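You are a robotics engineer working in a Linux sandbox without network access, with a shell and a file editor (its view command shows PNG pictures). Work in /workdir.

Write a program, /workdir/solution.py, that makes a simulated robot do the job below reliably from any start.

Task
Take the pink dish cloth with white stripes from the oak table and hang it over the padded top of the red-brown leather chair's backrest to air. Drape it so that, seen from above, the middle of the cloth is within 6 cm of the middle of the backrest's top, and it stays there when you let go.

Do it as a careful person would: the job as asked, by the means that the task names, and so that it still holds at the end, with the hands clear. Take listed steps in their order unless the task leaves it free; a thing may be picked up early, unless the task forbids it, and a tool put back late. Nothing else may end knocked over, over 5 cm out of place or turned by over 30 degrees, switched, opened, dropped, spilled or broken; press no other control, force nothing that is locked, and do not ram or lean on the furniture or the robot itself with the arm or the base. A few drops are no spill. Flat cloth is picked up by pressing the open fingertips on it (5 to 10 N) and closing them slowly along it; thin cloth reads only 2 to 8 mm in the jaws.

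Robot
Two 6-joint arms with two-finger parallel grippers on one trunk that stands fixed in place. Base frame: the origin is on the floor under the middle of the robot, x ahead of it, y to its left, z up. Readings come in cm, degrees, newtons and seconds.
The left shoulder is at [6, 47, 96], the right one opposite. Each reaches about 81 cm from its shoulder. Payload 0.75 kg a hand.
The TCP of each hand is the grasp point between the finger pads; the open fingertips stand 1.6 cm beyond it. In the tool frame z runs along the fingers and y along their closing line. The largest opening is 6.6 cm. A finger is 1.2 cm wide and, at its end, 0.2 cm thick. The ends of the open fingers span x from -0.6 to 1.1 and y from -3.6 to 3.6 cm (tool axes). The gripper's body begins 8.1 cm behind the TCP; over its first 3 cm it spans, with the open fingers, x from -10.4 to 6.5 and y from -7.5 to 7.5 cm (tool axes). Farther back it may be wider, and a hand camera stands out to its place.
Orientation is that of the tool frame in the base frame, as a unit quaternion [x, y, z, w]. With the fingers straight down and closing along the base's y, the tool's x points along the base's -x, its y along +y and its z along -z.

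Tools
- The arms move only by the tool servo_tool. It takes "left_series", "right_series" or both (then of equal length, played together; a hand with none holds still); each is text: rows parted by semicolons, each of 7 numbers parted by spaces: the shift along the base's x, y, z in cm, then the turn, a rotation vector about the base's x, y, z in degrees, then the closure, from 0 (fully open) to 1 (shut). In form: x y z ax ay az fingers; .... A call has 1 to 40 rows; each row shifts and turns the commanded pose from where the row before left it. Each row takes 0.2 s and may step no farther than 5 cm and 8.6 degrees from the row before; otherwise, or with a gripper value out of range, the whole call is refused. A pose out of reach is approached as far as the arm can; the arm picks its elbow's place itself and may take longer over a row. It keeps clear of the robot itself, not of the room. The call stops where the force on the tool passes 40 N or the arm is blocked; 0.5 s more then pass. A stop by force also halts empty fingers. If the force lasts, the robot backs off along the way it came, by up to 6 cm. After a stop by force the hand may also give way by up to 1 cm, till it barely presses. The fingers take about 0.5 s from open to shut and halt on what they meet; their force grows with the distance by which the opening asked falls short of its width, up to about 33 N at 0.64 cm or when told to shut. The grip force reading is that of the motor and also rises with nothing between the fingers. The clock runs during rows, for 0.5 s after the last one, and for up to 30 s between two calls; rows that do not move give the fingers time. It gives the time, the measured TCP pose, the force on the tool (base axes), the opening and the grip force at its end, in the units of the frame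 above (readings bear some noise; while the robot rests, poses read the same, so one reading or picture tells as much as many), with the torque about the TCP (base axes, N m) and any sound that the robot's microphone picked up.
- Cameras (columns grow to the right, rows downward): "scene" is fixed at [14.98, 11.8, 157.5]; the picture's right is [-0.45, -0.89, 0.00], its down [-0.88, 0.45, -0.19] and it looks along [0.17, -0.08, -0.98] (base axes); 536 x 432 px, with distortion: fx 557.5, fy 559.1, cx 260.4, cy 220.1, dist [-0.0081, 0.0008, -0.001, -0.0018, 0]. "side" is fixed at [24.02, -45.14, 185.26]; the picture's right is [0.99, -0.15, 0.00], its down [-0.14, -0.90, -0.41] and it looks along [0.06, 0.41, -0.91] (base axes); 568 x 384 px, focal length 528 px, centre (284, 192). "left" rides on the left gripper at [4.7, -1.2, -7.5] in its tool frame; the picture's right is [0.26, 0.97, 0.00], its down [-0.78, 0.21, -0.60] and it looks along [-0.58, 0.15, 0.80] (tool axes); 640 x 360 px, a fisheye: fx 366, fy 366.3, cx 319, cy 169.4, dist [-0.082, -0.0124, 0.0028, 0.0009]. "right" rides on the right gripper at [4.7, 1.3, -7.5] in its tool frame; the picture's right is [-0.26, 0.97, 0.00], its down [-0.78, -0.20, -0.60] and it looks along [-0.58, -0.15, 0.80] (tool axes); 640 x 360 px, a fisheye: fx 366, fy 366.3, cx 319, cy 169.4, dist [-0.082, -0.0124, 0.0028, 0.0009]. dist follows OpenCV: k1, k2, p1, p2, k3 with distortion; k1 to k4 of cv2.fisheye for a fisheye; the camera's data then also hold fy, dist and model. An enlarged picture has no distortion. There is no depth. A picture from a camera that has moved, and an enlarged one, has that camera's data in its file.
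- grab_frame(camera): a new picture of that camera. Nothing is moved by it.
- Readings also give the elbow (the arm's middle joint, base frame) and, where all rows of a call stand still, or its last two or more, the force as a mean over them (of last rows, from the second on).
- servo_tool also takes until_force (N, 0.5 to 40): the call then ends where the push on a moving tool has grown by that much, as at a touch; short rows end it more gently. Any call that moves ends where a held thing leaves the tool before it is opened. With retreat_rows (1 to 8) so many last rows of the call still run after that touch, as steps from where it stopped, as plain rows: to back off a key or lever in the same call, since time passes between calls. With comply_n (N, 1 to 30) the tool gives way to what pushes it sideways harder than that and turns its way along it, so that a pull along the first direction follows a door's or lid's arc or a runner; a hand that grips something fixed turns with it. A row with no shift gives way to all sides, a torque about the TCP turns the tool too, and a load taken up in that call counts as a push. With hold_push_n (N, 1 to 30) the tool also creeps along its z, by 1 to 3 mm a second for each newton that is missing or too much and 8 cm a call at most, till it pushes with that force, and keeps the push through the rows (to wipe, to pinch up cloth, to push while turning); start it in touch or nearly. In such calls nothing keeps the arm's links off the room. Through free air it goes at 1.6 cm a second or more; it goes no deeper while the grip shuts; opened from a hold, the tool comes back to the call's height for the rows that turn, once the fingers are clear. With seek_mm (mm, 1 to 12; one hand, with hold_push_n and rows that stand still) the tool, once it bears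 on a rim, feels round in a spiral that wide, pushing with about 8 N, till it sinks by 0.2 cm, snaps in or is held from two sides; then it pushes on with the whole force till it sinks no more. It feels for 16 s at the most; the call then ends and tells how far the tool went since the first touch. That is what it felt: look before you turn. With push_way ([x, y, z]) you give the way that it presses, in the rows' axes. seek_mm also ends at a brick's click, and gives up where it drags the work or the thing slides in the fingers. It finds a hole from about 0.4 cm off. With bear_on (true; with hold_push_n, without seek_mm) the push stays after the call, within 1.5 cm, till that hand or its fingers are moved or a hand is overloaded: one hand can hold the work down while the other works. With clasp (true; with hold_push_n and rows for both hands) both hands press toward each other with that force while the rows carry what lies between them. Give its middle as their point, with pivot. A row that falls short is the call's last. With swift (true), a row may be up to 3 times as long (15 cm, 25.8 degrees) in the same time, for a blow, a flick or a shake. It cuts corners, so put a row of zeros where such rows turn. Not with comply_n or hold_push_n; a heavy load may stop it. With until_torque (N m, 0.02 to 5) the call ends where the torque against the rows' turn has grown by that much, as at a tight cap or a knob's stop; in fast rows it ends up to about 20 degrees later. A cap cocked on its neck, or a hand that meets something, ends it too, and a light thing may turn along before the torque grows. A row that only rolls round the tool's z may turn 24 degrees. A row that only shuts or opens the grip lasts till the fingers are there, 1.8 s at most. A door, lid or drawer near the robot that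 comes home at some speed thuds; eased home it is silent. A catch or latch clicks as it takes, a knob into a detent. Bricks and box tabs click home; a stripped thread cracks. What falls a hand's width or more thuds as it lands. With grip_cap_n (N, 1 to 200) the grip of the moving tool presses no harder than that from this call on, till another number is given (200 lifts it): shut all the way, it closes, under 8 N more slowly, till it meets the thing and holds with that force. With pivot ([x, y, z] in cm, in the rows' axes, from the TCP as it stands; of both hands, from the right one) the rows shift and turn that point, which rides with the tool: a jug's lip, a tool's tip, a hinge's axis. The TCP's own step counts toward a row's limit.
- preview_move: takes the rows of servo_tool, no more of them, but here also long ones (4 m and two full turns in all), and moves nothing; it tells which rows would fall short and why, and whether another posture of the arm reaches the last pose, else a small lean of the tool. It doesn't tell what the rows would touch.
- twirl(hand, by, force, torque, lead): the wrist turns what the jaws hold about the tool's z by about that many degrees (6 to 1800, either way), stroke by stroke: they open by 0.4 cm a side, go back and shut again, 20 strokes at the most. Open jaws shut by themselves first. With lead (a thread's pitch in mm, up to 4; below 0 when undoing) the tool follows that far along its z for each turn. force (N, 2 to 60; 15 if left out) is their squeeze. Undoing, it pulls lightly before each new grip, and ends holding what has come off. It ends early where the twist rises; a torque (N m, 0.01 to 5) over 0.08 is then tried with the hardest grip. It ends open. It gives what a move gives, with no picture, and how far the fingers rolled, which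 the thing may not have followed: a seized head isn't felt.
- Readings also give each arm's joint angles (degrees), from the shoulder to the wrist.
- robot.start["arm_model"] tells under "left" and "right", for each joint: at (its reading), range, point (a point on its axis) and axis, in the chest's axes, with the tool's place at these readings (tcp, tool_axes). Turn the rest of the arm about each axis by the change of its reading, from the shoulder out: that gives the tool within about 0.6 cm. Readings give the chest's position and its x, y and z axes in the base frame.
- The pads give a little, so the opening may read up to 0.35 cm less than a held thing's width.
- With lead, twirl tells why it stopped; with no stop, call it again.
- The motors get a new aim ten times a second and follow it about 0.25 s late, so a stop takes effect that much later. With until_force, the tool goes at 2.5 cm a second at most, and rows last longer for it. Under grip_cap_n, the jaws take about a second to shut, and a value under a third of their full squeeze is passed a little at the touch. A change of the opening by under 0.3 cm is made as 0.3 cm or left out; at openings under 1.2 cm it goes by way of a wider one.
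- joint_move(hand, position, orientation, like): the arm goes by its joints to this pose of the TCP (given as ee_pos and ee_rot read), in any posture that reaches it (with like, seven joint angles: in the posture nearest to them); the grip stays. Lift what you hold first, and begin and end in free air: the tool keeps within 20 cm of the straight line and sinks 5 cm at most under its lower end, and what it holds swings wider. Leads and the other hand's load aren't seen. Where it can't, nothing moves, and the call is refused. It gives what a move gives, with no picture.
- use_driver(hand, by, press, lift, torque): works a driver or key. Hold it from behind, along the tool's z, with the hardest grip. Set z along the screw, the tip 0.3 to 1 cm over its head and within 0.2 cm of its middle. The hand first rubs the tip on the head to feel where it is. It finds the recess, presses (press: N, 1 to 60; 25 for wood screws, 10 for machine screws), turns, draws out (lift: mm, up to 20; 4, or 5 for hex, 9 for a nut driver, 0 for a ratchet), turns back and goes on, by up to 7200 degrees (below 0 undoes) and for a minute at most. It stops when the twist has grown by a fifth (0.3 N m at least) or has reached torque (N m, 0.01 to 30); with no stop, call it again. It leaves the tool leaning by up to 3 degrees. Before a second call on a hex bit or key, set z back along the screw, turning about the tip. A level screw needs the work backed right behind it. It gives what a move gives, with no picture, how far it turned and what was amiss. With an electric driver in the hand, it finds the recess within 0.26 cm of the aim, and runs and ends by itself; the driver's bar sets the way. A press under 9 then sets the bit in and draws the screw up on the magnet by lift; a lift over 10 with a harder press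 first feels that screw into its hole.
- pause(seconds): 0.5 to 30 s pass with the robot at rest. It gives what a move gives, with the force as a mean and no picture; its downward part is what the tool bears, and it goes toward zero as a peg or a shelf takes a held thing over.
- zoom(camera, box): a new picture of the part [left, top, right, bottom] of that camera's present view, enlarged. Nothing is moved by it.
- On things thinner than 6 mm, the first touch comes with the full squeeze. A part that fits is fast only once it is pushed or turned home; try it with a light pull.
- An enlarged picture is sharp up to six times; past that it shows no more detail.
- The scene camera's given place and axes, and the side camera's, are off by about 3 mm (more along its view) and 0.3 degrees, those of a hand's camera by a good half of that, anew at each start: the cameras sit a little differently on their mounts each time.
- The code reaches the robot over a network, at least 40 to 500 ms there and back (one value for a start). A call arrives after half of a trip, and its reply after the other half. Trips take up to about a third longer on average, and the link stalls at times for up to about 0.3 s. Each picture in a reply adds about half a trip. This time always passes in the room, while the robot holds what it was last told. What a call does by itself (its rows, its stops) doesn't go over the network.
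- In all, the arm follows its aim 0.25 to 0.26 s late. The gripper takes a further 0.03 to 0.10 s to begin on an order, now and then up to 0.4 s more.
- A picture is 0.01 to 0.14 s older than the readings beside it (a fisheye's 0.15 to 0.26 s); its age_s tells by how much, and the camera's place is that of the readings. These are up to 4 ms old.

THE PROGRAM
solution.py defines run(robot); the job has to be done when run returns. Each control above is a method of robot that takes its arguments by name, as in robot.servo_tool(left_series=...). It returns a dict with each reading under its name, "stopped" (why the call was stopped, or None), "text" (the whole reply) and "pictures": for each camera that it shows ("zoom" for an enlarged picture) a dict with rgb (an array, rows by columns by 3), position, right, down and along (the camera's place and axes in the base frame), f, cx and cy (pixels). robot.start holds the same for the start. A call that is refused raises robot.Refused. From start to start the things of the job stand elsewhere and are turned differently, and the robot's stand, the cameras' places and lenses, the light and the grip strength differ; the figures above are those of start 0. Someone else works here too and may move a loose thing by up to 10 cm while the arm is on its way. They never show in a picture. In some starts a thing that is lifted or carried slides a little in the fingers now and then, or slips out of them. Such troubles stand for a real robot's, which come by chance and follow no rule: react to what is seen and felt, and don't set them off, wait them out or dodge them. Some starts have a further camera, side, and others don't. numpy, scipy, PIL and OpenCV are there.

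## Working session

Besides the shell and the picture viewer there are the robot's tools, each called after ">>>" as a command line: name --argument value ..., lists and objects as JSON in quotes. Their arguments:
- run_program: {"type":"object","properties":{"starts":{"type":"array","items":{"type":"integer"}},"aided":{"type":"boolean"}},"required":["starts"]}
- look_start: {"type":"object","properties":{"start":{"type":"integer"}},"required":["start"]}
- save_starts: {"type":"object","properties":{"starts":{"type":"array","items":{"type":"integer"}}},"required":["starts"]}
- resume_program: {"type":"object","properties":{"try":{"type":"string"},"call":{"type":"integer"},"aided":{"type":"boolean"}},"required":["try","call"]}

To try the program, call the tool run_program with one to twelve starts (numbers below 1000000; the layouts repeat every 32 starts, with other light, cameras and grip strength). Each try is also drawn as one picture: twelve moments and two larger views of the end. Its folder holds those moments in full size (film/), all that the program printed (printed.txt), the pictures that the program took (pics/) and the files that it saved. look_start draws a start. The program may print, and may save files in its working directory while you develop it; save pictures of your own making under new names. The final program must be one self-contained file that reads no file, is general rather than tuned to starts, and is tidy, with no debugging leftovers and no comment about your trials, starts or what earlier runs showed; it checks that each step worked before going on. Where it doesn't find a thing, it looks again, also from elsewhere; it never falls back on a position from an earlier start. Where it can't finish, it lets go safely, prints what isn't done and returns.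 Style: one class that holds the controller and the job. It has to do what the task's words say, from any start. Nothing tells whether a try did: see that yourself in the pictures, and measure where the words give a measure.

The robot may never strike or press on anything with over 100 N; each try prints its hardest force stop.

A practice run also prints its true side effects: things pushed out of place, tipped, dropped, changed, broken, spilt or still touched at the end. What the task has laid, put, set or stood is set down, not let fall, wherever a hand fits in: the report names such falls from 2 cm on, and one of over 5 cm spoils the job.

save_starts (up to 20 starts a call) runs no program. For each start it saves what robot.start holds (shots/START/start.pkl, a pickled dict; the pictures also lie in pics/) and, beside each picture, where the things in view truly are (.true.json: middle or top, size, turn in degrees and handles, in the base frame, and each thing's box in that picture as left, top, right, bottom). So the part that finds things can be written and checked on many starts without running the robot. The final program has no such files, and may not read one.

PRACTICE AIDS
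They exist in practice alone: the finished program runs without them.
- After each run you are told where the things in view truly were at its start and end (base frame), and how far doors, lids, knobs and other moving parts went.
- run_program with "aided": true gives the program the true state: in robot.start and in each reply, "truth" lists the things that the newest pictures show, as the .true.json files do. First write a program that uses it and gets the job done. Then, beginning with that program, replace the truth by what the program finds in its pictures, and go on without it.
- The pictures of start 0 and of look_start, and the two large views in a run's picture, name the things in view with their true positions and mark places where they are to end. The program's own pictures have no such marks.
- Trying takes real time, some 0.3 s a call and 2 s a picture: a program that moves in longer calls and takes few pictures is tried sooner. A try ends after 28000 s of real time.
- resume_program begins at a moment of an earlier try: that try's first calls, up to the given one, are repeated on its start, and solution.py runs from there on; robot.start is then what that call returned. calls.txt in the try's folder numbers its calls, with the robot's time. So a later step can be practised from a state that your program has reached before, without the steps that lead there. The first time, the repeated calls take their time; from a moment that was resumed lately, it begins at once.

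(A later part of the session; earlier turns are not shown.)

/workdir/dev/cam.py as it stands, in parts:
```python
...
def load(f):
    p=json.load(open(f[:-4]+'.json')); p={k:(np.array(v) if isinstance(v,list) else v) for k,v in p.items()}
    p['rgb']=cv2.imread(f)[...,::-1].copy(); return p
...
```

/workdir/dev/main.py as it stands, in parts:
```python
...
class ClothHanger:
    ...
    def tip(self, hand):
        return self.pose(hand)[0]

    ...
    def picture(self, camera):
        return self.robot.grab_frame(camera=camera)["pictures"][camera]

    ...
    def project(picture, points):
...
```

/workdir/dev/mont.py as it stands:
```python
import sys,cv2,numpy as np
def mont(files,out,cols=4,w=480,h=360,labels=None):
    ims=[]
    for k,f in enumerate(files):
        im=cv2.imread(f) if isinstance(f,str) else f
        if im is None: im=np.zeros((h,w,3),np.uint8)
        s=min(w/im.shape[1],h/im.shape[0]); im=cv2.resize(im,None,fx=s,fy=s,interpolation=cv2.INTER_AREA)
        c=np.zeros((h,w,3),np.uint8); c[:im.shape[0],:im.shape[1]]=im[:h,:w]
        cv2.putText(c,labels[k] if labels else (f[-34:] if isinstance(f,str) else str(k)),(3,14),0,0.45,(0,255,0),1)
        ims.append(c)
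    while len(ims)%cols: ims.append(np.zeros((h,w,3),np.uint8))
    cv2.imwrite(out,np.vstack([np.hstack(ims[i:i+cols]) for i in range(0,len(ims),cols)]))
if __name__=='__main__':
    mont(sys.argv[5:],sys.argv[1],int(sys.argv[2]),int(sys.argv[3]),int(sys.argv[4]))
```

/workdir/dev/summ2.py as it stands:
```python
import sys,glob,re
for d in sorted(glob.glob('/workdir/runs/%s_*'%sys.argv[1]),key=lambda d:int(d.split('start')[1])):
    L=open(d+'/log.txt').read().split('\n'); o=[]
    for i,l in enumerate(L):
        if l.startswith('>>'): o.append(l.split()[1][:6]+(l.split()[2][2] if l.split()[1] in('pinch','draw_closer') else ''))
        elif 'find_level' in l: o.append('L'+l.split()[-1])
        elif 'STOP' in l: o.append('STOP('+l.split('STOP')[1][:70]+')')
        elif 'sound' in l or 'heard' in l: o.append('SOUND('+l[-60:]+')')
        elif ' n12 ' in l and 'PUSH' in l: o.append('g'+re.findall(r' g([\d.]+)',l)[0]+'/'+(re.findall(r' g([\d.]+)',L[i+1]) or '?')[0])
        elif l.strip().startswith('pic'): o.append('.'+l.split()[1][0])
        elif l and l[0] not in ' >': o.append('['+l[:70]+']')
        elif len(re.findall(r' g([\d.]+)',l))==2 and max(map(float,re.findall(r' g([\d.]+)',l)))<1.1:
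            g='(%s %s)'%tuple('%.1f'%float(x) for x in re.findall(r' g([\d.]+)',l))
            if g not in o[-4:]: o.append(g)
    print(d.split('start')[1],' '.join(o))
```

>>> run_program --starts '[1,2,4,5,6,7,9,10,11,13]' --aided true

```text
start 1: the program ran to its end; ended at 119 s after 55 calls; force stops 0; side effects: none; picture: runs/014_start1/film.png
truly, at the start (base frame, cm): dish cloth middle [56.9, 26.9, 76.1], its own corners [[72.8, 42.4, 76.1], [42.5, 42.7, 76.1], [41.7, 12.3, 76.1], [71.9, 12.0, 76.1]], 100% lying open; leather chair middle [41.7, 0.0, 38.2], turned 90.0 degrees; paper sheet middle [44.3, -9.1, 76.0], its own corners [[36.0, -24.3, 76.0], [54.0, -23.5, 76.0], [52.7, 6.1, 76.0], [34.7, 5.3, 76.0]], 100% lying open; glue pack middle [56.4, -24.0, 81.7], turned -65.0 degrees; plastic tub middle [57.9, -29.0, 79.8], turned -90.0 degrees; masking tape roll middle [58.7, -30.8, 79.4], turned -90.0 degrees; small speaker middle [72.0, -35.8, 81.5], turned -90.0 degrees; silver tinsel bag middle [79.4, -26.4, 81.7]
truly, at the end (base frame, cm): dish cloth middle [28.0, 0.5, 75.1], its own corners [[21.0, 16.9, 70.6], [31.1, 15.7, 77.8], [29.6, -14.6, 76.9], [21.3, -13.5, 69.7]], 45% lying open; leather chair middle [41.7, 0.0, 38.2], turned 90.0 degrees; glue pack middle [56.4, -24.0, 81.7], turned -65.0 degrees; masking tape roll middle [58.7, -30.8, 79.4], turned -90.0 degrees; plastic tub middle [57.9, -29.0, 79.8], turned -90.0 degrees; paper sheet middle [44.5, -9.0, 76.0], its own corners [[36.0, -24.2, 76.0], [54.0, -23.5, 76.0], [52.9, 6.1, 76.5], [35.0, 5.5, 76.0]], 100% lying open

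start 2: the program ran to its end; ended at 112 s after 49 calls; force stops 0; side effects: none; picture: runs/014_start2/film.png
truly, at the start (base frame, cm): dish cloth middle [61.9, 31.9, 76.1], its own corners [[77.8, 47.4, 76.1], [47.5, 47.7, 76.1], [46.7, 17.3, 76.1], [76.9, 17.0, 76.1]], 100% lying open; leather chair middle [46.8, 5.0, 38.2], turned 90.0 degrees; paper sheet middle [49.3, -4.1, 76.0], its own corners [[41.0, -19.3, 76.0], [59.0, -18.5, 76.0], [57.7, 11.1, 76.0], [39.7, 10.3, 76.0]], 100% lying open; glue pack middle [61.4, -19.0, 81.7], turned -65.0 degrees; plastic tub middle [62.9, -24.0, 79.8], turned -90.0 degrees; masking tape roll middle [63.7, -25.8, 79.4], turned -90.0 degrees
truly, at the end (base frame, cm): dish cloth middle [31.9, 4.6, 73.3], its own corners [[26.2, 22.9, 70.1], [37.7, 17.1, 64.3], [38.1, -12.5, 69.3], [26.2, -7.0, 64.9]], 42% lying open; leather chair middle [46.8, 5.0, 38.2], turned 90.0 degrees; masking tape roll middle [63.7, -25.8, 79.4], turned -90.0 degrees; glue pack middle [61.4, -19.0, 81.7], turned -65.0 degrees; plastic tub middle [62.9, -24.0, 79.8], turned -90.0 degrees

start 4: the program ran to its end; ended at 125 s after 63 calls; force stops 0; side effects: none; picture: runs/014_start4/film.png
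truly, at the start (base frame, cm): dish cloth middle [56.9, 31.9, 76.1], its own corners [[72.8, 47.4, 76.1], [42.5, 47.7, 76.1], [41.7, 17.3, 76.1], [71.9, 17.0, 76.1]], 100% lying open; leather chair middle [41.8, 5.0, 38.2], turned 90.0 degrees; paper sheet middle [44.3, -4.1, 76.0], its own corners [[36.0, -19.3, 76.0], [54.0, -18.5, 76.0], [52.7, 11.1, 76.0], [34.7, 10.3, 76.0]], 100% lying open; glue pack middle [56.4, -19.0, 81.7], turned -65.0 degrees; plastic tub middle [57.9, -24.0, 79.8], turned -90.0 degrees; masking tape roll middle [58.7, -25.8, 79.4], turned -90.0 degrees; yellow toy truck tipper bed middle [66.6, 10.9, 80.6], turned to -0.0 degrees (shut 0.0, open 55.0); rear wheels middle [66.3, 12.9, 77.7], turned to -0.0 degrees (shut 0.0, open 360.0); toy truck middle [66.9, 9.0, 80.4], turned -82.0 degrees; front wheels middle [67.5, 4.5, 77.7], turned to -0.0 degrees (shut 0.0, open 360.0)
truly, at the end (base frame, cm): dish cloth middle [27.6, 4.1, 73.1], its own corners [[21.5, 20.0, 68.9], [32.3, 19.0, 64.7], [34.4, -10.5, 65.0], [21.0, -9.8, 69.2]], 42% lying open; leather chair middle [41.8, 5.0, 38.2], turned 90.0 degrees; masking tape roll middle [58.7, -25.8, 79.4], turned -90.0 degrees; glue pack middle [56.4, -19.0, 81.7], turned -65.0 degrees; plastic tub middle [57.9, -24.0, 79.8], turned -90.0 degrees
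truly, parts that move: yellow toy truck tipper bed turns from 0 (shut) to 55 (open) degrees: -0 at the start, -0 to -0 on the way, -0 at the end; rear wheels turns from 0 (shut) to 360 (open) degrees: -0 at the start, -0 to 0.6 on the way, 0.6 at the end; front wheels turns from 0 (shut) to 360 (open) degrees: -0 at the start, -0 to 0.6 on the way, 0.6 at the end

start 5: the program ran to its end; ended at 126 s after 58 calls; force stops 0; side effects: none; picture: runs/014_start5/film.png
truly, at the start (base frame, cm): dish cloth middle [56.9, 21.9, 76.1], its own corners [[72.8, 37.4, 76.1], [42.5, 37.7, 76.1], [41.7, 7.3, 76.1], [71.9, 7.1, 76.1]], 100% lying open; leather chair middle [41.7, -5.0, 38.2], turned 90.0 degrees; glue pack middle [56.4, -29.0, 81.7], turned -65.0 degrees; paper sheet middle [44.3, -14.1, 76.0], its own corners [[36.0, -29.3, 76.0], [54.0, -28.5, 76.0], [52.7, 1.1, 76.0], [34.7, 0.4, 76.0]], 100% lying open; plastic tub middle [57.9, -34.0, 79.8], turned -90.0 degrees; masking tape roll middle [58.7, -35.8, 79.4], turned -90.0 degrees; small speaker middle [72.0, -40.8, 81.5], turned -90.0 degrees; silver tinsel bag middle [79.4, -31.4, 81.7]; cleaner bottle middle [81.1, -20.1, 84.0], turned -80.0 degrees
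truly, at the end (base frame, cm): dish cloth middle [27.4, -4.9, 73.2], its own corners [[21.0, 11.8, 69.4], [33.5, 9.4, 64.4], [33.3, -20.6, 66.4], [21.0, -18.3, 67.7]], 42% lying open; leather chair middle [41.8, -5.0, 38.2], turned 90.0 degrees; glue pack middle [56.4, -29.0, 81.7], turned -65.0 degrees; masking tape roll middle [58.7, -35.8, 79.4], turned -90.0 degrees; plastic tub middle [57.9, -34.0, 79.8], turned -90.0 degrees; paper sheet middle [44.4, -14.1, 76.0], its own corners [[36.0, -29.3, 76.0], [54.0, -28.5, 76.0], [52.8, 1.1, 76.4], [34.9, 0.4, 76.0]], 100% lying open
truly, parts that move: rear wheels turns from 0 (shut) to 360 (open) degrees: -0 at the start, -0 to -0 on the way, -0 at the end; yellow toy truck tipper bed turns from 0 (shut) to 55 (open) degrees: -0 at the start, -0 to -0 on the way, -0 at the end; front wheels turns from 0 (shut) to 360 (open) degrees: -0 at the start, -0 to -0 on the way, -0 at the end

start 6: the program ran to its end; ended at 130 s after 62 calls; force stops 0; side effects: none; picture: runs/014_start6/film.png
truly, at the start (base frame, cm): dish cloth middle [56.9, 26.9, 76.1], its own corners [[72.8, 42.4, 76.1], [42.5, 42.7, 76.1], [41.7, 12.3, 76.1], [71.9, 12.1, 76.1]], 100% lying open; leather chair middle [41.7, 0.0, 38.2], turned 90.0 degrees; paper sheet middle [44.3, -9.1, 76.0], its own corners [[36.0, -24.3, 76.0], [54.0, -23.5, 76.0], [52.7, 6.1, 76.0], [34.7, 5.4, 76.0]], 100% lying open; glue pack middle [56.4, -24.0, 81.7], turned -65.0 degrees; rear wheels middle [70.6, 8.0, 77.7], turned to -0.0 degrees (shut 0.0, open 360.0); yellow toy truck tipper bed middle [70.9, 5.9, 80.6], turned to -0.0 degrees (shut 0.0, open 55.0); toy truck middle [71.2, 4.0, 80.4], turned -82.0 degrees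; plastic tub middle [57.9, -29.0, 79.8], turned -90.0 degrees; masking tape roll middle [58.7, -30.8, 79.4], turned -90.0 degrees; front wheels middle [71.8, -0.5, 77.7], turned to -0.0 degrees (shut 0.0, open 360.0)
truly, at the end (base frame, cm): dish cloth middle [28.1, 1.0, 72.8], its own corners [[21.0, 16.7, 70.0], [32.8, 16.4, 63.7], [32.5, -13.5, 63.3], [21.1, -13.6, 70.6]], 42% lying open; leather chair middle [41.8, 0.0, 38.2], turned 90.0 degrees; glue pack middle [56.4, -24.0, 81.7], turned -65.0 degrees; masking tape roll middle [58.7, -30.8, 79.4], turned -90.0 degrees; plastic tub middle [57.9, -29.0, 79.8], turned -90.0 degrees; paper sheet middle [44.4, -9.1, 76.0], its own corners [[36.0, -24.3, 76.0], [54.0, -23.5, 76.0], [52.7, 6.1, 76.5], [34.8, 5.4, 76.0]], 100% lying open
truly, parts that move: rear wheels turns from 0 (shut) to 360 (open) degrees: -0 at the start, -0 to -0 on the way, -0 at the end; yellow toy truck tipper bed turns from 0 (shut) to 55 (open) degrees: -0 at the start, -0 to -0 on the way, -0 at the end; front wheels turns from 0 (shut) to 360 (open) degrees: -0 at the start, -0 to -0 on the way, -0 at the end

start 7: the program ran to its end; ended at 123 s after 58 calls; force stops 0; side effects: none; picture: runs/014_start7/film.png
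truly, at the start (base frame, cm): dish cloth middle [56.9, 26.9, 76.1], its own corners [[72.8, 42.4, 76.1], [42.5, 42.7, 76.1], [41.7, 12.3, 76.1], [71.9, 12.0, 76.1]], 100% lying open; leather chair middle [41.7, 0.0, 38.2], turned 90.0 degrees; paper sheet middle [44.3, -9.1, 76.0], its own corners [[36.0, -24.3, 76.0], [54.0, -23.5, 76.0], [52.7, 6.1, 76.0], [34.7, 5.3, 76.0]], 100% lying open; glue pack middle [56.4, -24.0, 81.7], turned -65.0 degrees; plastic tub middle [57.9, -29.0, 79.8], turned -90.0 degrees; masking tape roll middle [58.7, -30.8, 79.4], turned -90.0 degrees; small speaker middle [72.0, -35.8, 81.5], turned -90.0 degrees; yellow toy truck tipper bed middle [77.6, 12.1, 80.6], turned to -0.0 degrees (shut 0.0, open 55.0); rear wheels middle [77.3, 14.1, 77.7], turned to -0.0 degrees (shut 0.0, open 360.0); toy truck middle [77.9, 10.2, 80.4], turned -82.0 degrees; silver tinsel bag middle [79.4, -26.4, 81.7]; cleaner bottle middle [81.1, -15.1, 84.0], turned -80.0 degrees
truly, at the end (base frame, cm): dish cloth middle [27.5, 0.1, 73.1], its own corners [[21.2, 15.9, 68.7], [32.2, 15.3, 65.4], [33.9, -14.5, 65.0], [21.6, -14.4, 69.0]], 42% lying open; leather chair middle [41.8, 0.0, 38.2], turned 90.0 degrees; glue pack middle [56.4, -24.0, 81.7], turned -65.0 degrees; masking tape roll middle [58.7, -30.8, 79.4], turned -90.0 degrees; plastic tub middle [57.9, -29.0, 79.8], turned -90.0 degrees; paper sheet middle [44.6, -9.0, 76.0], its own corners [[36.1, -24.1, 76.0], [54.1, -23.6, 76.0], [53.1, 6.1, 76.4], [35.2, 5.6, 76.0]], 100% lying open
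truly, parts that move: yellow toy truck tipper bed turns from 0 (shut) to 55 (open) degrees: -0 at the start, -0 to -0 on the way, -0 at the end; rear wheels turns from 0 (shut) to 360 (open) degrees: -0 at the start, -0 to -0 on the way, -0 at the end; front wheels turns from 0 (shut) to 360 (open) degrees: -0 at the start, -0 to -0 on the way, -0 at the end

start 9: the program ran to its end; ended at 161 s after 71 calls; force stops 0; side effects: none; picture: runs/014_start9/film.png
truly, at the start (base frame, cm): dish cloth middle [56.9, 26.9, 76.1], its own corners [[72.8, 42.4, 76.1], [42.5, 42.7, 76.1], [41.7, 12.3, 76.1], [71.9, 12.1, 76.1]], 100% lying open; leather chair middle [41.7, 0.0, 38.2], turned 90.0 degrees; paper sheet middle [44.3, -9.1, 76.0], its own corners [[36.0, -24.3, 76.0], [54.0, -23.5, 76.0], [52.7, 6.1, 76.0], [34.7, 5.4, 76.0]], 100% lying open; glue pack middle [56.4, -24.0, 81.7], turned -65.0 degrees; plastic tub middle [57.9, -29.0, 79.8], turned -90.0 degrees; masking tape roll middle [58.7, -30.8, 79.4], turned -90.0 degrees; small speaker middle [72.0, -35.8, 81.5], turned -90.0 degrees; cleaner bottle middle [81.1, -15.1, 84.0], turned -80.0 degrees; silver tinsel bag middle [79.4, -26.4, 81.7]
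truly, at the end (base frame, cm): dish cloth middle [28.2, 0.0, 72.8], its own corners [[20.9, 16.3, 71.1], [31.8, 14.1, 62.8], [34.1, -15.2, 63.9], [20.8, -13.8, 70.1]], 42% lying open; leather chair middle [41.8, 0.0, 38.2], turned 90.0 degrees; glue pack middle [56.4, -24.0, 81.7], turned -65.0 degrees; masking tape roll middle [58.7, -30.8, 79.4], turned -90.0 degrees; plastic tub middle [57.9, -29.0, 79.8], turned -90.0 degrees; paper sheet middle [44.7, -8.9, 76.0], its own corners [[36.1, -23.9, 76.0], [54.1, -23.6, 76.0], [53.4, 6.1, 76.4], [35.4, 5.8, 76.0]], 100% lying open
truly, parts that move: yellow toy truck tipper bed turns from 0 (shut) to 55 (open) degrees: -0 at the start, -0 to -0 on the way, -0 at the end; rear wheels turns from 0 (shut) to 360 (open) degrees: -0 at the start, -0 to -0 on the way, -0 at the end; front wheels turns from 0 (shut) to 360 (open) degrees: -0 at the start, -0 to -0 on the way, -0 at the end

start 10: the program ran to its end; ended at 37 s after 21 calls; force stops 0; side effects: dish cloth is still touched; picture: runs/014_start10/film.png
truly, at the start (base frame, cm): dish cloth middle [61.9, 21.9, 76.1], its own corners [[77.8, 37.4, 76.1], [47.5, 37.7, 76.1], [46.7, 7.3, 76.1], [76.9, 7.1, 76.1]], 100% lying open; leather chair middle [46.7, -5.0, 38.2], turned 90.0 degrees; paper sheet middle [49.3, -14.1, 76.0], its own corners [[41.0, -29.3, 76.0], [59.0, -28.5, 76.0], [57.7, 1.1, 76.0], [39.7, 0.4, 76.0]], 100% lying open; glue pack middle [61.4, -29.0, 81.7], turned -65.0 degrees; plastic tub middle [62.9, -34.0, 79.8], turned -90.0 degrees; masking tape roll middle [63.7, -35.8, 79.4], turned -90.0 degrees
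truly, at the end (base frame, cm): dish cloth middle [60.8, 21.4, 76.1], its own corners [[77.4, 36.2, 76.1], [47.1, 37.7, 76.1], [45.2, 7.7, 76.1], [75.1, 5.8, 76.1]], 100% lying open; leather chair middle [46.7, -5.0, 38.2], turned 90.0 degrees; paper sheet middle [49.3, -14.1, 76.0], its own corners [[41.0, -29.3, 76.0], [59.0, -28.5, 76.0], [57.7, 1.1, 76.0], [39.7, 0.4, 76.0]], 100% lying open; glue pack middle [61.4, -29.0, 81.7], turned -65.0 degrees; rear wheels middle [93.6, 3.0, 77.7], turned to -0.0 degrees (shut 0.0, open 360.0); yellow toy truck tipper bed middle [93.9, 0.9, 80.6], turned to -0.0 degrees (shut 0.0, open 55.0)
truly, parts that move: rear wheels turns from 0 (shut) to 360 (open) degrees: -0 at the start, -0 to -0 on the way, -0 at the end; yellow toy truck tipper bed turns from 0 (shut) to 55 (open) degrees: -0 at the start, -0 to -0 on the way, -0 at the end
Not done: there is no room on the cloth for the fingertips

start 11: the program ran to its end; ended at 27 s after 14 calls; force stops 0; side effects: dish cloth is still touched; picture: runs/014_start11/film.png
truly, at the start (base frame, cm): dish cloth middle [56.9, 21.9, 76.1], its own corners [[72.8, 37.4, 76.1], [42.5, 37.7, 76.1], [41.7, 7.3, 76.1], [71.9, 7.1, 76.1]], 100% lying open; leather chair middle [41.7, -5.0, 38.2], turned 90.0 degrees; glue pack middle [56.4, -29.0, 81.7], turned -65.0 degrees; plastic tub middle [57.9, -34.0, 79.8], turned -90.0 degrees; masking tape roll middle [58.7, -35.8, 79.4], turned -90.0 degrees; paper sheet middle [44.3, -14.1, 76.0], its own corners [[36.0, -29.3, 76.0], [54.0, -28.5, 76.0], [52.7, 1.1, 76.0], [34.7, 0.4, 76.0]], 100% lying open; small speaker middle [72.0, -40.8, 81.5], turned -90.0 degrees; yellow toy truck tipper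 bed middle [72.6, 0.9, 80.6], turned to -0.0 degrees (shut 0.0, open 55.0); silver tinsel bag middle [79.4, -31.4, 81.7]; rear wheels middle [72.3, 3.0, 77.7], turned to -0.0 degrees (shut 0.0, open 360.0); toy truck middle [72.9, -1.0, 80.4], turned -82.0 degrees; cleaner bottle middle [81.1, -20.1, 84.0], turned -80.0 degrees; front wheels middle [73.5, -5.5, 77.7], turned to -0.0 degrees (shut 0.0, open 360.0)
truly, at the end (base frame, cm): dish cloth middle [56.9, 21.9, 76.1], its own corners [[72.8, 37.4, 76.1], [42.5, 37.7, 76.1], [41.7, 7.6, 76.1], [71.9, 7.1, 76.1]], 100% lying open; leather chair middle [41.7, -5.0, 38.2], turned 90.0 degrees; paper sheet middle [44.3, -14.1, 76.0], its own corners [[36.0, -29.3, 76.0], [54.0, -28.5, 76.0], [52.7, 1.1, 76.0], [34.7, 0.4, 76.0]], 100% lying open; rear wheels middle [72.3, 3.0, 77.7], turned to -0.0 degrees (shut 0.0, open 360.0); yellow toy truck tipper bed middle [72.6, 0.9, 80.6], turned to -0.0 degrees (shut 0.0, open 55.0); toy truck middle [72.9, -1.0, 80.4], turned -82.0 degrees; front wheels middle [73.5, -5.5, 77.7], turned to -0.0 degrees (shut 0.0, open 360.0); glue pack middle [56.4, -29.0, 81.7], turned -65.0 degrees
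truly, parts that move: yellow toy truck tipper bed turns from 0 (shut) to 55 (open) degrees: -0 at the start, -0 to -0 on the way, -0 at the end; rear wheels turns from 0 (shut) to 360 (open) degrees: -0 at the start, -0 to -0 on the way, -0 at the end; front wheels turns from 0 (shut) to 360 (open) degrees: -0 at the start, -0 to -0 on the way, -0 at the end
Not done: there is no room on the cloth for the fingertips

start 13: the program ran to its end; ended at 130 s after 53 calls; force stops 0; side effects: none; picture: runs/014_start13/film.png
truly, at the start (base frame, cm): dish cloth middle [56.9, 21.9, 76.1], its own corners [[72.8, 37.4, 76.1], [42.5, 37.7, 76.1], [41.7, 7.3, 76.1], [71.9, 7.1, 76.1]], 100% lying open; leather chair middle [41.7, -5.0, 38.2], turned 90.0 degrees; glue pack middle [56.4, -29.0, 81.7], turned -65.0 degrees; paper sheet middle [44.3, -14.1, 76.0], its own corners [[36.0, -29.3, 76.0], [54.0, -28.5, 76.0], [52.7, 1.1, 76.0], [34.7, 0.4, 76.0]], 100% lying open; plastic tub middle [57.9, -34.0, 79.8], turned -90.0 degrees; masking tape roll middle [58.7, -35.8, 79.4], turned -90.0 degrees; small speaker middle [72.0, -40.8, 81.5], turned -90.0 degrees; silver tinsel bag middle [79.4, -31.4, 81.7]; cleaner bottle middle [81.1, -20.1, 84.0], turned -80.0 degrees
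truly, at the end (base frame, cm): dish cloth middle [28.1, -5.2, 72.8], its own corners [[21.2, 10.2, 69.8], [33.3, 10.0, 63.7], [33.1, -19.3, 62.7], [21.3, -20.1, 70.9]], 43% lying open; leather chair middle [41.8, -5.0, 38.2], turned 90.0 degrees; glue pack middle [56.4, -29.0, 81.7], turned -65.0 degrees; masking tape roll middle [58.7, -35.8, 79.4], turned -90.0 degrees; plastic tub middle [57.9, -34.0, 79.8], turned -90.0 degrees; paper sheet middle [44.4, -14.0, 76.0], its own corners [[36.0, -29.2, 76.0], [53.9, -28.5, 76.0], [52.7, 1.1, 76.6], [34.8, 0.5, 76.0]], 100% lying open
truly, parts that move: yellow toy truck tipper bed turns from 0 (shut) to 55 (open) degrees: -0 at the start, -0 to -0 on the way, -0 at the end; rear wheels turns from 0 (shut) to 360 (open) degrees: -0 at the start, -0 to -0 on the way, -0 at the end; front wheels turns from 0 (shut) to 360 (open) degrees: -0 at the start, -0 to -0 on the way, -0 at the end
```

```bash
cd /workdir; python3 dev/summ2.py 014; python3 dev/mont.py dev/m.png 5 340 270 $(for d in runs/014_*; do ls $d/film/*.png | tail -1; done)
```

```text
1 survey .s .l draw_cl .l .l pinchr L-0.78 .r .r g0.17/0.17 pinchl L0.1 .l g0.18/0.18 drape (0.2 0.2) .s .l .l .l .s
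2 survey .s .l draw_cl .l .l pinchr L-1.34 .r g0.18/0.18 pinchl L0.02 .l g0.23/0.23 drape (0.2 0.2) .s .l .l .l .s
4 survey .s .l draw_cl .l .l pinchr L0.1 .r .r g0.20/0.20 pinchl L0.08 .l .l g0.20/0.20 drape (0.2 0.2) .s .l .l .l .s
5 survey .s .l .l pinchr L-0.02 .r .r g0.00/0.00 g0.61/0.61 pinchl L0.83 .l .l g0.61/0.61 drape (0.2 0.2) .s .l .l .l .s
6 survey .s .l draw_cl .l .l pinchr L-1.62 .r .r g0.20/0.20 pinchl L0.33 .l .l g0.20/0.20 drape (0.2 0.2) .s .l .l .s
7 survey .s .l draw_cl .l .l pinchr L0.59 .r .r g0.20/0.20 pinchl L0.19 .l g0.00/0.00 g0.62/0.62 drape (0.2 0.2) .s .l .l .l .s
9 survey .s .l draw_cl .l .l .l pinchr L-2.9 .r .r g0.00/0.00 g0.00/0.00 g0.36/0.36 pinchl L-0.43 .l .l g0.60/0.60 drape (0.2 0.2) .s .l .l .s
10 survey .s .l draw_cl .l .l pinchr L2.03 .r [Not done: there is no room on the cloth for the fingertips]
11 survey .s .l .l pinchr L0.38 .r [Not done: there is no room on the cloth for the fingertips]
13 survey .s .l .l pinchr L2.56 .r g0.00/0.00 g0.22/0.22 pinchl L0.57 .l .l g0.72/0.72 drape (0.7 0.2) .s .l .l .l (1.0 1.0) .s
```

View /workdir/dev/m.png

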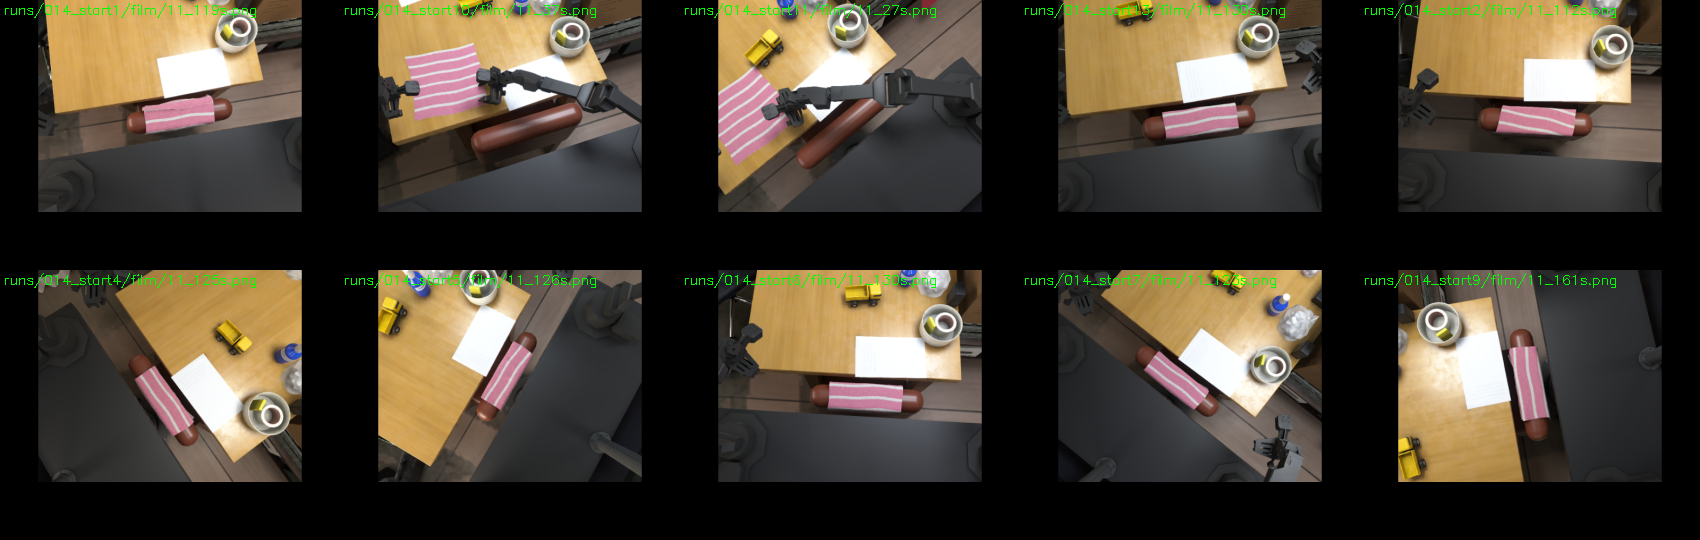

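```bash
cd /workdir/dev; cat > t3.py <<'EOF'
import sys,glob,re,types
from main import *
from cam import load; from mont import mont
c=ClothHanger.__new__(ClothHanger); ims=[]
for f in sys.argv[1:]:
    p=load(f); rgb=cv2.GaussianBlur(p['rgb'].astype(np.float32)/255,(0,0),.8)
    h,s,v=cv2.split(cv2.cvtColor(rgb,cv2.COLOR_RGB2HSV)); h=(h+180)%360-180
    m=(h>-55)&(h<0)&(s>.15)&(s<.65)&(v>.33)
    im=p['rgb'][...,::-1].copy(); ims.append(im.copy()); im[m]=(0,255,0); ims.append(im)
    print(f,[ '%d %.2f %.2f'%(h[y,x],s[y,x],v[y,x]) for x,y in((300,40),(400,30),(300,100),(380,90),(280,160))])
mont(ims,'m.png',4,440,250)
EOF
python3 t3.py $(for s in 10 11 9 13; do ls ../runs/014_start$s/pics/*right.png | tail -1; done) $(ls ../runs/014_start1/pics/*left.png | tail -2); for s in 9 13 5; do echo == $s; grep -A26 ">> pinch \['right" ../runs/014_start$s/log.txt | grep -E "PUSH|pic|plan|level" | cut -c1-135; done
```

```text
../runs/014_start10/pics/026_right.png ['-159 0.02 0.78', '-27 0.26 0.66', '-38 0.17 0.93', '-148 0.04 0.99', '-57 0.07 0.97']
../runs/014_start11/pics/017_right.png ['-42 0.18 0.46', '-35 0.25 0.40', '-40 0.22 0.62', '-41 0.23 0.60', '-61 0.15 0.87']
../runs/014_start9/pics/036_right.png ['74 0.03 0.63', '-17 0.30 0.56', '-20 0.27 0.83', '119 0.01 0.82', '-19 0.19 0.90']
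../runs/014_start13/pics/016_right.png ['-13 0.12 0.43', '-17 0.32 0.40', '-22 0.27 0.59', '167 0.04 0.63', '-28 0.16 0.81']
../runs/014_start1/pics/064_left.png ['25 0.17 0.59', '25 0.77 0.24', '24 0.26 0.27', '24 0.79 0.23', '28 0.25 0.22']
../runs/014_start1/pics/066_left.png ['9 0.29 0.53', '20 0.83 0.18', '22 0.26 0.25', '18 0.78 0.19', '28 0.24 0.22']
== 9
     t32 n4 r aim[44.1 14.2 74.2] tip[44.1 13.9 75.7] [72.0, -43.0, 1.0] r0.8 z75.70 F[-18. -23.  10.] g6.60 PUSH 
     t34 n4 r aim[44.1 14.2 74.2] tip[44.2 14.2 75.7] [73.0, -44.0, 1.0] r0.5 z75.66 F[-17. -22.  13.] g6.58 PUSH 
     t35 n6 r aim[44.1 14.2 74.3] tip[44.2 14.3 75.8] [69.0, -44.0, 6.0] r4.2 z75.82 F[-16. -18.  12.] g6.58 PUSH 
     t37 n6 r aim[44.1 14.2 74.2] tip[44.5 14.8 75.7] [80.0, -45.0, -12.0] r-8.4 z75.73 F[ 8. 10. 12.] g6.60 PUSH 
   find_level = -2.9
     t38 n6 r aim[44.1 14.2 74. ] tip[44.4 14.6 75.5] [78.0, -45.0, -7.0] r-4.9 z75.50 F[-15. -19.  14.] g6.60 PUSH 
     t40 n6 r aim[44.1 14.2 74.1] tip[44.4 14.5 75.6] [76.0, -45.0, -4.0] r-2.6 z75.58 F[-10. -12.  14.] g6.58 PUSH 
     pic right [54.6, 25.2, 76.1] [[70.9, 40.2, 76.1], [40.7, 41.4, 76.1], [39.0, 11.1, 76.1], [69.1, 9.9, 76.1]]
   plan_grip = [[42.75, 14.69, 76.0], [74.0, -42.0, 0.0]]
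     t46 n4 r aim[42.5 14.3 74.1] tip[42.4 14.2 75.6] [77.0, -42.0, -3.0] r-2.3 z75.60 F[-16. -22.  11.] g6.60 PUSH 
     t47 n4 r aim[42.5 14.3 74.1] tip[42.5 14.3 75.6] [77.0, -43.0, -3.0] r-2.5 z75.58 F[-14. -22.  13.] g6.60 PUSH 
     pic right [54.1, 24.4, 76.1] [[70.8, 39.0, 76.1], [40.6, 40.9, 76.1], [38.4, 10.6, 76.1], [68.2, 8.7, 76.1]]
   plan_grip = [[41.9, 14.19, 76.0], [75.0, -39.0, 0.0]]
     t51 n12 r aim[42.5 14.3 73.9] tip[42.7 14.5 75.4] [76.0, -43.0, -3.0] r-2.4 z75.44 F[-13. -20.  15.] g0.00 PUSH 
     t54 n9 r aim[42.5 14.3 74.1] tip[42.2 15.  75.6] [78.0, -43.0, -4.0] r-3.0 z75.55 F[-17. -22.  14.] g6.53 PUSH 
     t56 n6 r aim[42.5 14.3 74.1] tip[42.2 15.  75.6] [76.0, -44.0, -2.0] r-1.2 z75.61 F[-18. -21.  14.] g6.55 PUSH 
     t64 n12 r aim[42.5 14.3 73.9] tip[43.  14.6 75.4] [74.0, -44.0, -0.0] r-0.2 z75.38 F[-6. -9. 13.] g0.00 PUSH 
     t73 n9 r aim[42.5 14.3 74.1] tip[42.2 15.2 75.6] [76.0, -44.0, -1.0] r-1.0 z75.61 F[ 7. 11. 10.] g6.53 PUSH 
     t74 n6 r aim[42.5 14.3 74. ] tip[42.4 15.4 75.5] [80.0, -44.0, -7.0] r-5.1 z75.46 F[-0.  1. 15.] g6.55 PUSH 
     t84 n12 r aim[42.5 14.3 74. ] tip[43.2 14.9 75.5] [78.0, -44.0, -7.0] r-4.8 z75.49 F[-3. -7. 13.] g0.36 PUSH 
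== 13
     t22 n4 r aim[47.3  9.6 75.1] tip[47.4  9.5 76.6] [73.0, -38.0, 1.0] r1.2 z76.65 F[ -8. -11.  10.] g6.60 PUSH 
     t25 n6 r aim[47.3  9.6 75.2] tip[47.4  9.8 76.7] [69.0, -38.0, 9.0] r7.1 z76.72 F[ 2.  2. 10.] g6.58 PUSH 
     t27 n6 r aim[47.3  9.6 75.4] tip[47.7 10.  76.9] [78.0, -39.0, -8.0] r-5.8 z76.94 F[12. 14. 12.] g6.57 PUSH 
   find_level = 2.56
     t29 n6 r aim[47.3  9.6 75.1] tip[47.5  9.9 76.6] [71.0, -39.0, 3.0] r2.4 z76.59 F[-14. -17.  12.] g6.57 PUSH 
     pic right [56.9, 21.9, 76.1] [[72.8, 37.4, 76.1], [42.5, 37.7, 76.1], [41.7, 7.7, 76.1], [71.9, 7.1, 76.1]]
   plan_grip = [[46.76, 9.31, 76.0], [72.0, -35.0, 0.0]]
     t33 n12 r aim[47.3  9.6 75. ] tip[47.2 10.2 76.5] [73.0, -39.0, 2.0] r1.9 z76.47 F[-12. -12.  14.] g0.00 PUSH 
     t38 n9 r aim[47.3  9.6 75.1] tip[48.2  9.7 76.6] [71.0, -39.0, 3.0] r2.0 z76.59 F[-12. -16.  14.] g6.53 PUSH 
     t40 n6 r aim[47.3  9.6 75. ] tip[47.7  9.7 76.5] [70.0, -39.0, 6.0] r4.3 z76.51 F[-14. -15.  11.] g6.58 PUSH 
     t44 n12 r aim[47.3  9.6 75. ] tip[47.6  9.9 76.5] [70.0, -39.0, 6.0] r4.4 z76.51 F[-14. -14.  14.] g0.22 PUSH 
   plan_grip = [[47.95, 34.85, 76.0], [-92.0, 0.0, 0.0]]
     t50 n4 l aim[48.  34.9 75. ] tip[48.  35.  76.5] [-92.0, -1.0, -1.0] r-1.4 z76.49 F[ 2. -1.  6.] g6.60 PUSH 
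     t51 n4 l aim[48.  34.9 74.8] tip[48.3 34.9 76.3] [-92.0, -1.0, -1.0] r-0.7 z76.27 F[-2.  0. 15.] g6.53 PUSH 
     t53 n4 l aim[48.  34.9 74.8] tip[48.3 34.9 76.3] [-92.0, -1.0, -1.0] r-0.7 z76.28 F[-3.  1. 12.] g6.54 PUSH 
     t55 n6 l aim[48.  34.9 74.9] tip[48.3 34.9 76.4] [-92.0, -1.0, 6.0] r6.0 z76.45 F[11. -2. 14.] g6.59 PUSH 
     t57 n6 l aim[48.  34.9 75.1] tip[48.1 34.9 76.6] [-91.0, -1.0, -8.0] r-7.6 z76.60 F[-14.   2.  15.] g6.51 PUSH 
   find_level = 0.57
     t59 n6 l aim[48.  34.9 74.7] tip[48.1 34.9 76.2] [-91.0, -1.0, -0.0] r-0.3 z76.25 F[ 8. -2. 12.] g6.51 PUSH 
     t61 n6 l aim[48.  34.9 74.7] tip[48.2 34.8 76.2] [-91.0, -1.0, 0.0] r0.5 z76.21 F[ 6. -2. 13.] g6.51 PUSH 
     pic left [56.0, 21.4, 76.3] [[72.5, 35.9, 76.1], [42.3, 36.5, 76.1], [44.3, 7.1, 76.1], [68.6, 5.7, 76.1]]
== 5
     t20 n4 r aim[46.8  9.9 75.2] tip[46.9  9.8 76.7] [73.0, -38.0, 1.0] r0.9 z76.72 F[ -8. -11.   9.] g6.61 PUSH 
     t21 n6 r aim[46.8  9.9 75.5] tip[47.  10.1 77. ] [69.0, -38.0, 9.0] r6.9 z76.96 F[-20. -21.  12.] g6.58 PUSH 
     t23 n6 r aim[46.8  9.9 75.4] tip[47.3 10.4 76.9] [79.0, -39.0, -8.0] r-6.1 z76.92 F[14. 15. 11.] g6.58 PUSH 
   find_level = -0.02
     t25 n6 r aim[46.8  9.9 75.2] tip[47.1 10.3 76.7] [74.0, -39.0, -0.0] r-0.2 z76.73 F[ -9. -10.  11.] g6.58 PUSH 
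     pic right [56.9, 21.9, 76.1] [[72.8, 37.4, 76.1], [42.5, 37.7, 76.1], [41.6, 7.8, 76.1], [71.9, 7.1, 76.1]]
   plan_grip = [[47.27, 9.23, 76.0], [76.0, -37.0, 0.0]]
     t30 n4 r aim[46.9  8.9 75.2] tip[46.8  9.  76.7] [76.0, -38.0, 1.0] r0.9 z76.72 F[-17. -20.  13.] g6.61 PUSH 
     t32 n6 r aim[46.9  8.9 75.3] tip[47.   9.2 76.8] [76.0, -39.0, -0.0] r-0.1 z76.79 F[1. 2. 9.] g6.61 PUSH 
     pic right [56.3, 21.4, 76.1] [[72.1, 37.1, 76.1], [41.8, 37.0, 76.1], [41.3, 7.3, 76.1], [71.5, 6.7, 76.1]]
   plan_grip = [[47.01, 8.45, 76.0], [75.0, -34.0, -0.0]]
     t35 n12 r aim[46.9  8.9 75.1] tip[46.7  9.4 76.6] [77.0, -39.0, -1.0] r-0.4 z76.59 F[-12. -11.  12.] g0.00 PUSH 
     t38 n9 r aim[46.9  8.9 75.2] tip[47.6  9.  76.7] [75.0, -39.0, -0.0] r-0.2 z76.74 F[ 3. -0. 12.] g6.55 PUSH 
     t40 n6 r aim[46.9  8.9 75.2] tip[47.5  9.  76.7] [74.0, -39.0, 2.0] r1.5 z76.71 F[-15. -18.  12.] g6.55 PUSH 
     t50 n12 r aim[46.9  8.9 75.2] tip[47.1  9.3 76.7] [75.0, -39.0, 2.0] r1.6 z76.65 F[-9. -8. 11.] g0.61 PUSH 
   plan_grip = [[47.25, 35.3, 76.0], [-91.0, 0.0, 0.0]]
     t55 n4 l aim[47.3 35.3 75. ] tip[47.4 35.3 76.5] [-91.0, -1.0, -1.0] r-1.3 z76.54 F[ 5. -1.  6.] g6.61 PUSH 
     t56 n4 l aim[47.3 35.3 74.8] tip[47.5 35.3 76.3] [-91.0, -1.0, -1.0] r-0.7 z76.27 F[-2. -0. 14.] g6.55 PUSH 
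     t58 n4 l aim[47.3 35.3 74.8] tip[47.5 35.3 76.3] [-90.0, -1.0, -1.0] r-0.7 z76.27 F[-2.  1. 11.] g6.55 PUSH 
```

View /workdir/dev/m.png

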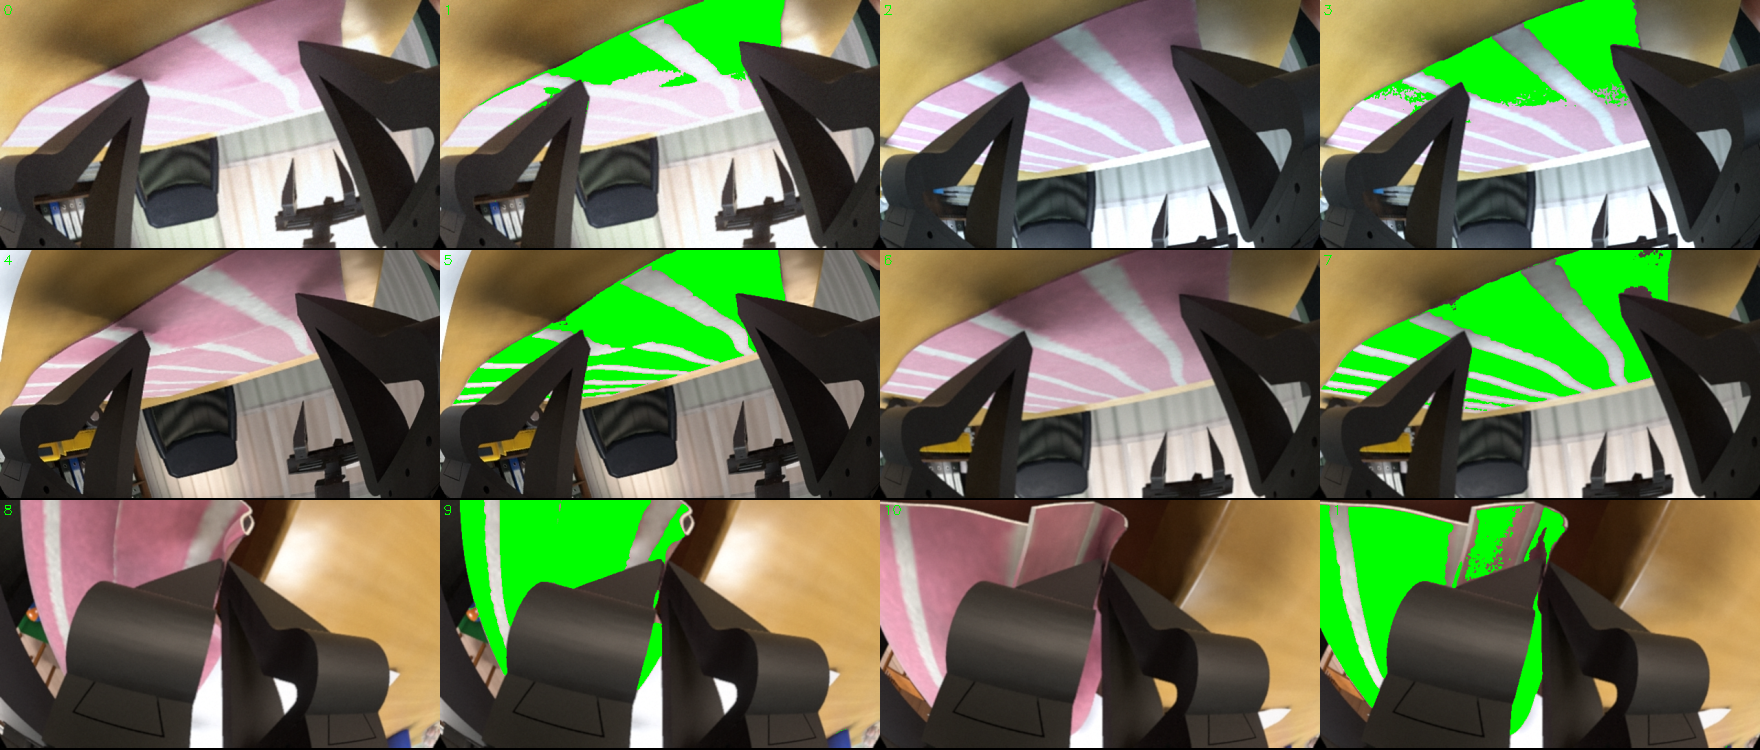

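```bash
cd /workdir; for s in 13 5 7 9; do echo $s $(grep -E "^     (t[0-9]|pic)" runs/014_start$s/log.txt | grep -n " n12 .*g0.00" | cut -d: -f1); done; cd dev; cat > e10.py <<'EOF'

def exp(self):
    for c in ('left','right'):
        r=self.robot.grab_frame(camera=c)
    t=[x for x in r['truth'] if x['name']=='dish cloth'][0]
    print('X',self.tip('left'),self.tip('right'),t['own_corners'])
    h='left' if self.state['left_finger_gap']<1 else 'right'
    p=self.picture('scene'); u,v=self.project(p,self.tip(h))
    self.robot.zoom(camera='scene',box=[int(u-45),int(v-35),int(u+45),int(v+35)])
ClothHanger.run=exp
EOF
cat main.py dbg.py e10.py > ../solution.py
```

```text
13 14
5 19
7 37
9 30 34
```

>>> resume_program --try "014_start13" --call 14 --aided true

```text
start 13: the program ran to its end; ended at 35 s after 4 calls; force stops 0; side effects: dish cloth is still touched; picture: runs/015_start13/film.png
truly, at the start (base frame, cm): dish cloth middle [56.9, 21.9, 76.1], its own corners [[72.8, 37.4, 76.1], [42.5, 37.7, 76.1], [41.7, 7.3, 76.1], [71.9, 7.1, 76.1]], 100% lying open; leather chair middle [41.7, -5.0, 38.2], turned 90.0 degrees; glue pack middle [56.4, -29.0, 81.7], turned -65.0 degrees; paper sheet middle [44.3, -14.1, 76.0], its own corners [[36.0, -29.3, 76.0], [54.0, -28.5, 76.0], [52.7, 1.1, 76.0], [34.7, 0.4, 76.0]], 100% lying open; plastic tub middle [57.9, -34.0, 79.8], turned -90.0 degrees; masking tape roll middle [58.7, -35.8, 79.4], turned -90.0 degrees; small speaker middle [72.0, -40.8, 81.5], turned -90.0 degrees; silver tinsel bag middle [79.4, -31.4, 81.7]; cleaner bottle middle [81.1, -20.1, 84.0], turned -80.0 degrees
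truly, at the end (base frame, cm): dish cloth middle [57.3, 21.8, 76.2], its own corners [[72.7, 37.5, 76.1], [42.4, 36.9, 76.1], [44.6, 7.1, 76.1], [71.9, 7.1, 76.1]], 97% lying open; leather chair middle [41.7, -5.0, 38.2], turned 90.0 degrees; paper sheet middle [44.3, -14.1, 76.0], its own corners [[36.0, -29.3, 76.0], [54.0, -28.5, 76.0], [52.7, 1.1, 76.0], [34.7, 0.4, 76.0]], 100% lying open; toy truck middle [77.9, 15.7, 80.4], turned -82.0 degrees; front wheels middle [78.5, 11.2, 77.7], turned to -0.0 degrees (shut 0.0, open 360.0); yellow toy truck tipper bed middle [77.6, 17.6, 80.6], turned to -0.0 degrees (shut 0.0, open 55.0); rear wheels middle [77.3, 19.7, 77.7], turned to -0.0 degrees (shut 0.0, open 360.0); glue pack middle [56.4, -29.0, 81.7], turned -65.0 degrees
truly, parts that move: yellow toy truck tipper bed turns from 0 (shut) to 55 (open) degrees: -0 at the start, -0 to -0 on the way, -0 at the end; rear wheels turns from 0 (shut) to 360 (open) degrees: -0 at the start, -0 to -0 on the way, -0 at the end; front wheels turns from 0 (shut) to 360 (open) degrees: -0 at the start, -0 to -0 on the way, -0 at the end
X [47.9 42.5 82.6] [47.2 10.2 76.5] [[72.7, 37.5, 76.1], [42.4, 36.9, 76.1], [44.6, 7.1, 76.1], [71.9, 7.1, 76.1]]
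```

>>> resume_program --try "014_start7" --call 37 --aided true

```text
start 7: the program ran to its end; ended at 66 s after 4 calls; force stops 0; side effects: dish cloth is still touched; picture: runs/016_start7/film.png
truly, at the start (base frame, cm): dish cloth middle [56.9, 26.9, 76.1], its own corners [[72.8, 42.4, 76.1], [42.5, 42.7, 76.1], [41.7, 12.3, 76.1], [71.9, 12.0, 76.1]], 100% lying open; leather chair middle [41.7, 0.0, 38.2], turned 90.0 degrees; paper sheet middle [44.3, -9.1, 76.0], its own corners [[36.0, -24.3, 76.0], [54.0, -23.5, 76.0], [52.7, 6.1, 76.0], [34.7, 5.3, 76.0]], 100% lying open; glue pack middle [56.4, -24.0, 81.7], turned -65.0 degrees; plastic tub middle [57.9, -29.0, 79.8], turned -90.0 degrees; masking tape roll middle [58.7, -30.8, 79.4], turned -90.0 degrees; small speaker middle [72.0, -35.8, 81.5], turned -90.0 degrees; yellow toy truck tipper bed middle [77.6, 12.1, 80.6], turned to -0.0 degrees (shut 0.0, open 55.0); rear wheels middle [77.3, 14.1, 77.7], turned to -0.0 degrees (shut 0.0, open 360.0); toy truck middle [77.9, 10.2, 80.4], turned -82.0 degrees; silver tinsel bag middle [79.4, -26.4, 81.7]; cleaner bottle middle [81.1, -15.1, 84.0], turned -80.0 degrees
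truly, at the end (base frame, cm): dish cloth middle [53.1, 26.9, 76.1], its own corners [[68.9, 42.2, 76.1], [38.9, 42.5, 76.1], [39.8, 12.3, 76.1], [67.5, 11.8, 76.1]], 98% lying open; leather chair middle [41.7, 0.0, 38.2], turned 90.0 degrees; paper sheet middle [44.3, -9.1, 76.0], its own corners [[36.0, -24.3, 76.0], [54.0, -23.5, 76.0], [52.7, 6.1, 76.0], [34.7, 5.3, 76.0]], 100% lying open; rear wheels middle [77.3, 14.1, 77.7], turned to -0.0 degrees (shut 0.0, open 360.0); yellow toy truck tipper bed middle [77.6, 12.1, 80.6], turned to -0.0 degrees (shut 0.0, open 55.0); toy truck middle [77.9, 10.2, 80.4], turned -82.0 degrees; front wheels middle [78.5, 5.7, 77.7], turned to -0.0 degrees (shut 0.0, open 360.0); glue pack middle [56.4, -24.0, 81.7], turned -65.0 degrees; plastic tub middle [57.9, -29.0, 79.8], turned -90.0 degrees
truly, parts that move: yellow toy truck tipper bed turns from 0 (shut) to 55 (open) degrees: -0 at the start, -0 to -0 on the way, -0 at the end; rear wheels turns from 0 (shut) to 360 (open) degrees: -0 at the start, -0 to -0 on the way, -0 at the end; front wheels turns from 0 (shut) to 360 (open) degrees: -0 at the start, -0 to -0 on the way, -0 at the end
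X [47.9 38.9 76.1] [45.5 14.8 76.4] [[68.9, 42.2, 76.1], [38.9, 42.5, 76.1], [39.8, 12.3, 76.1], [67.5, 11.8, 76.1]]
```

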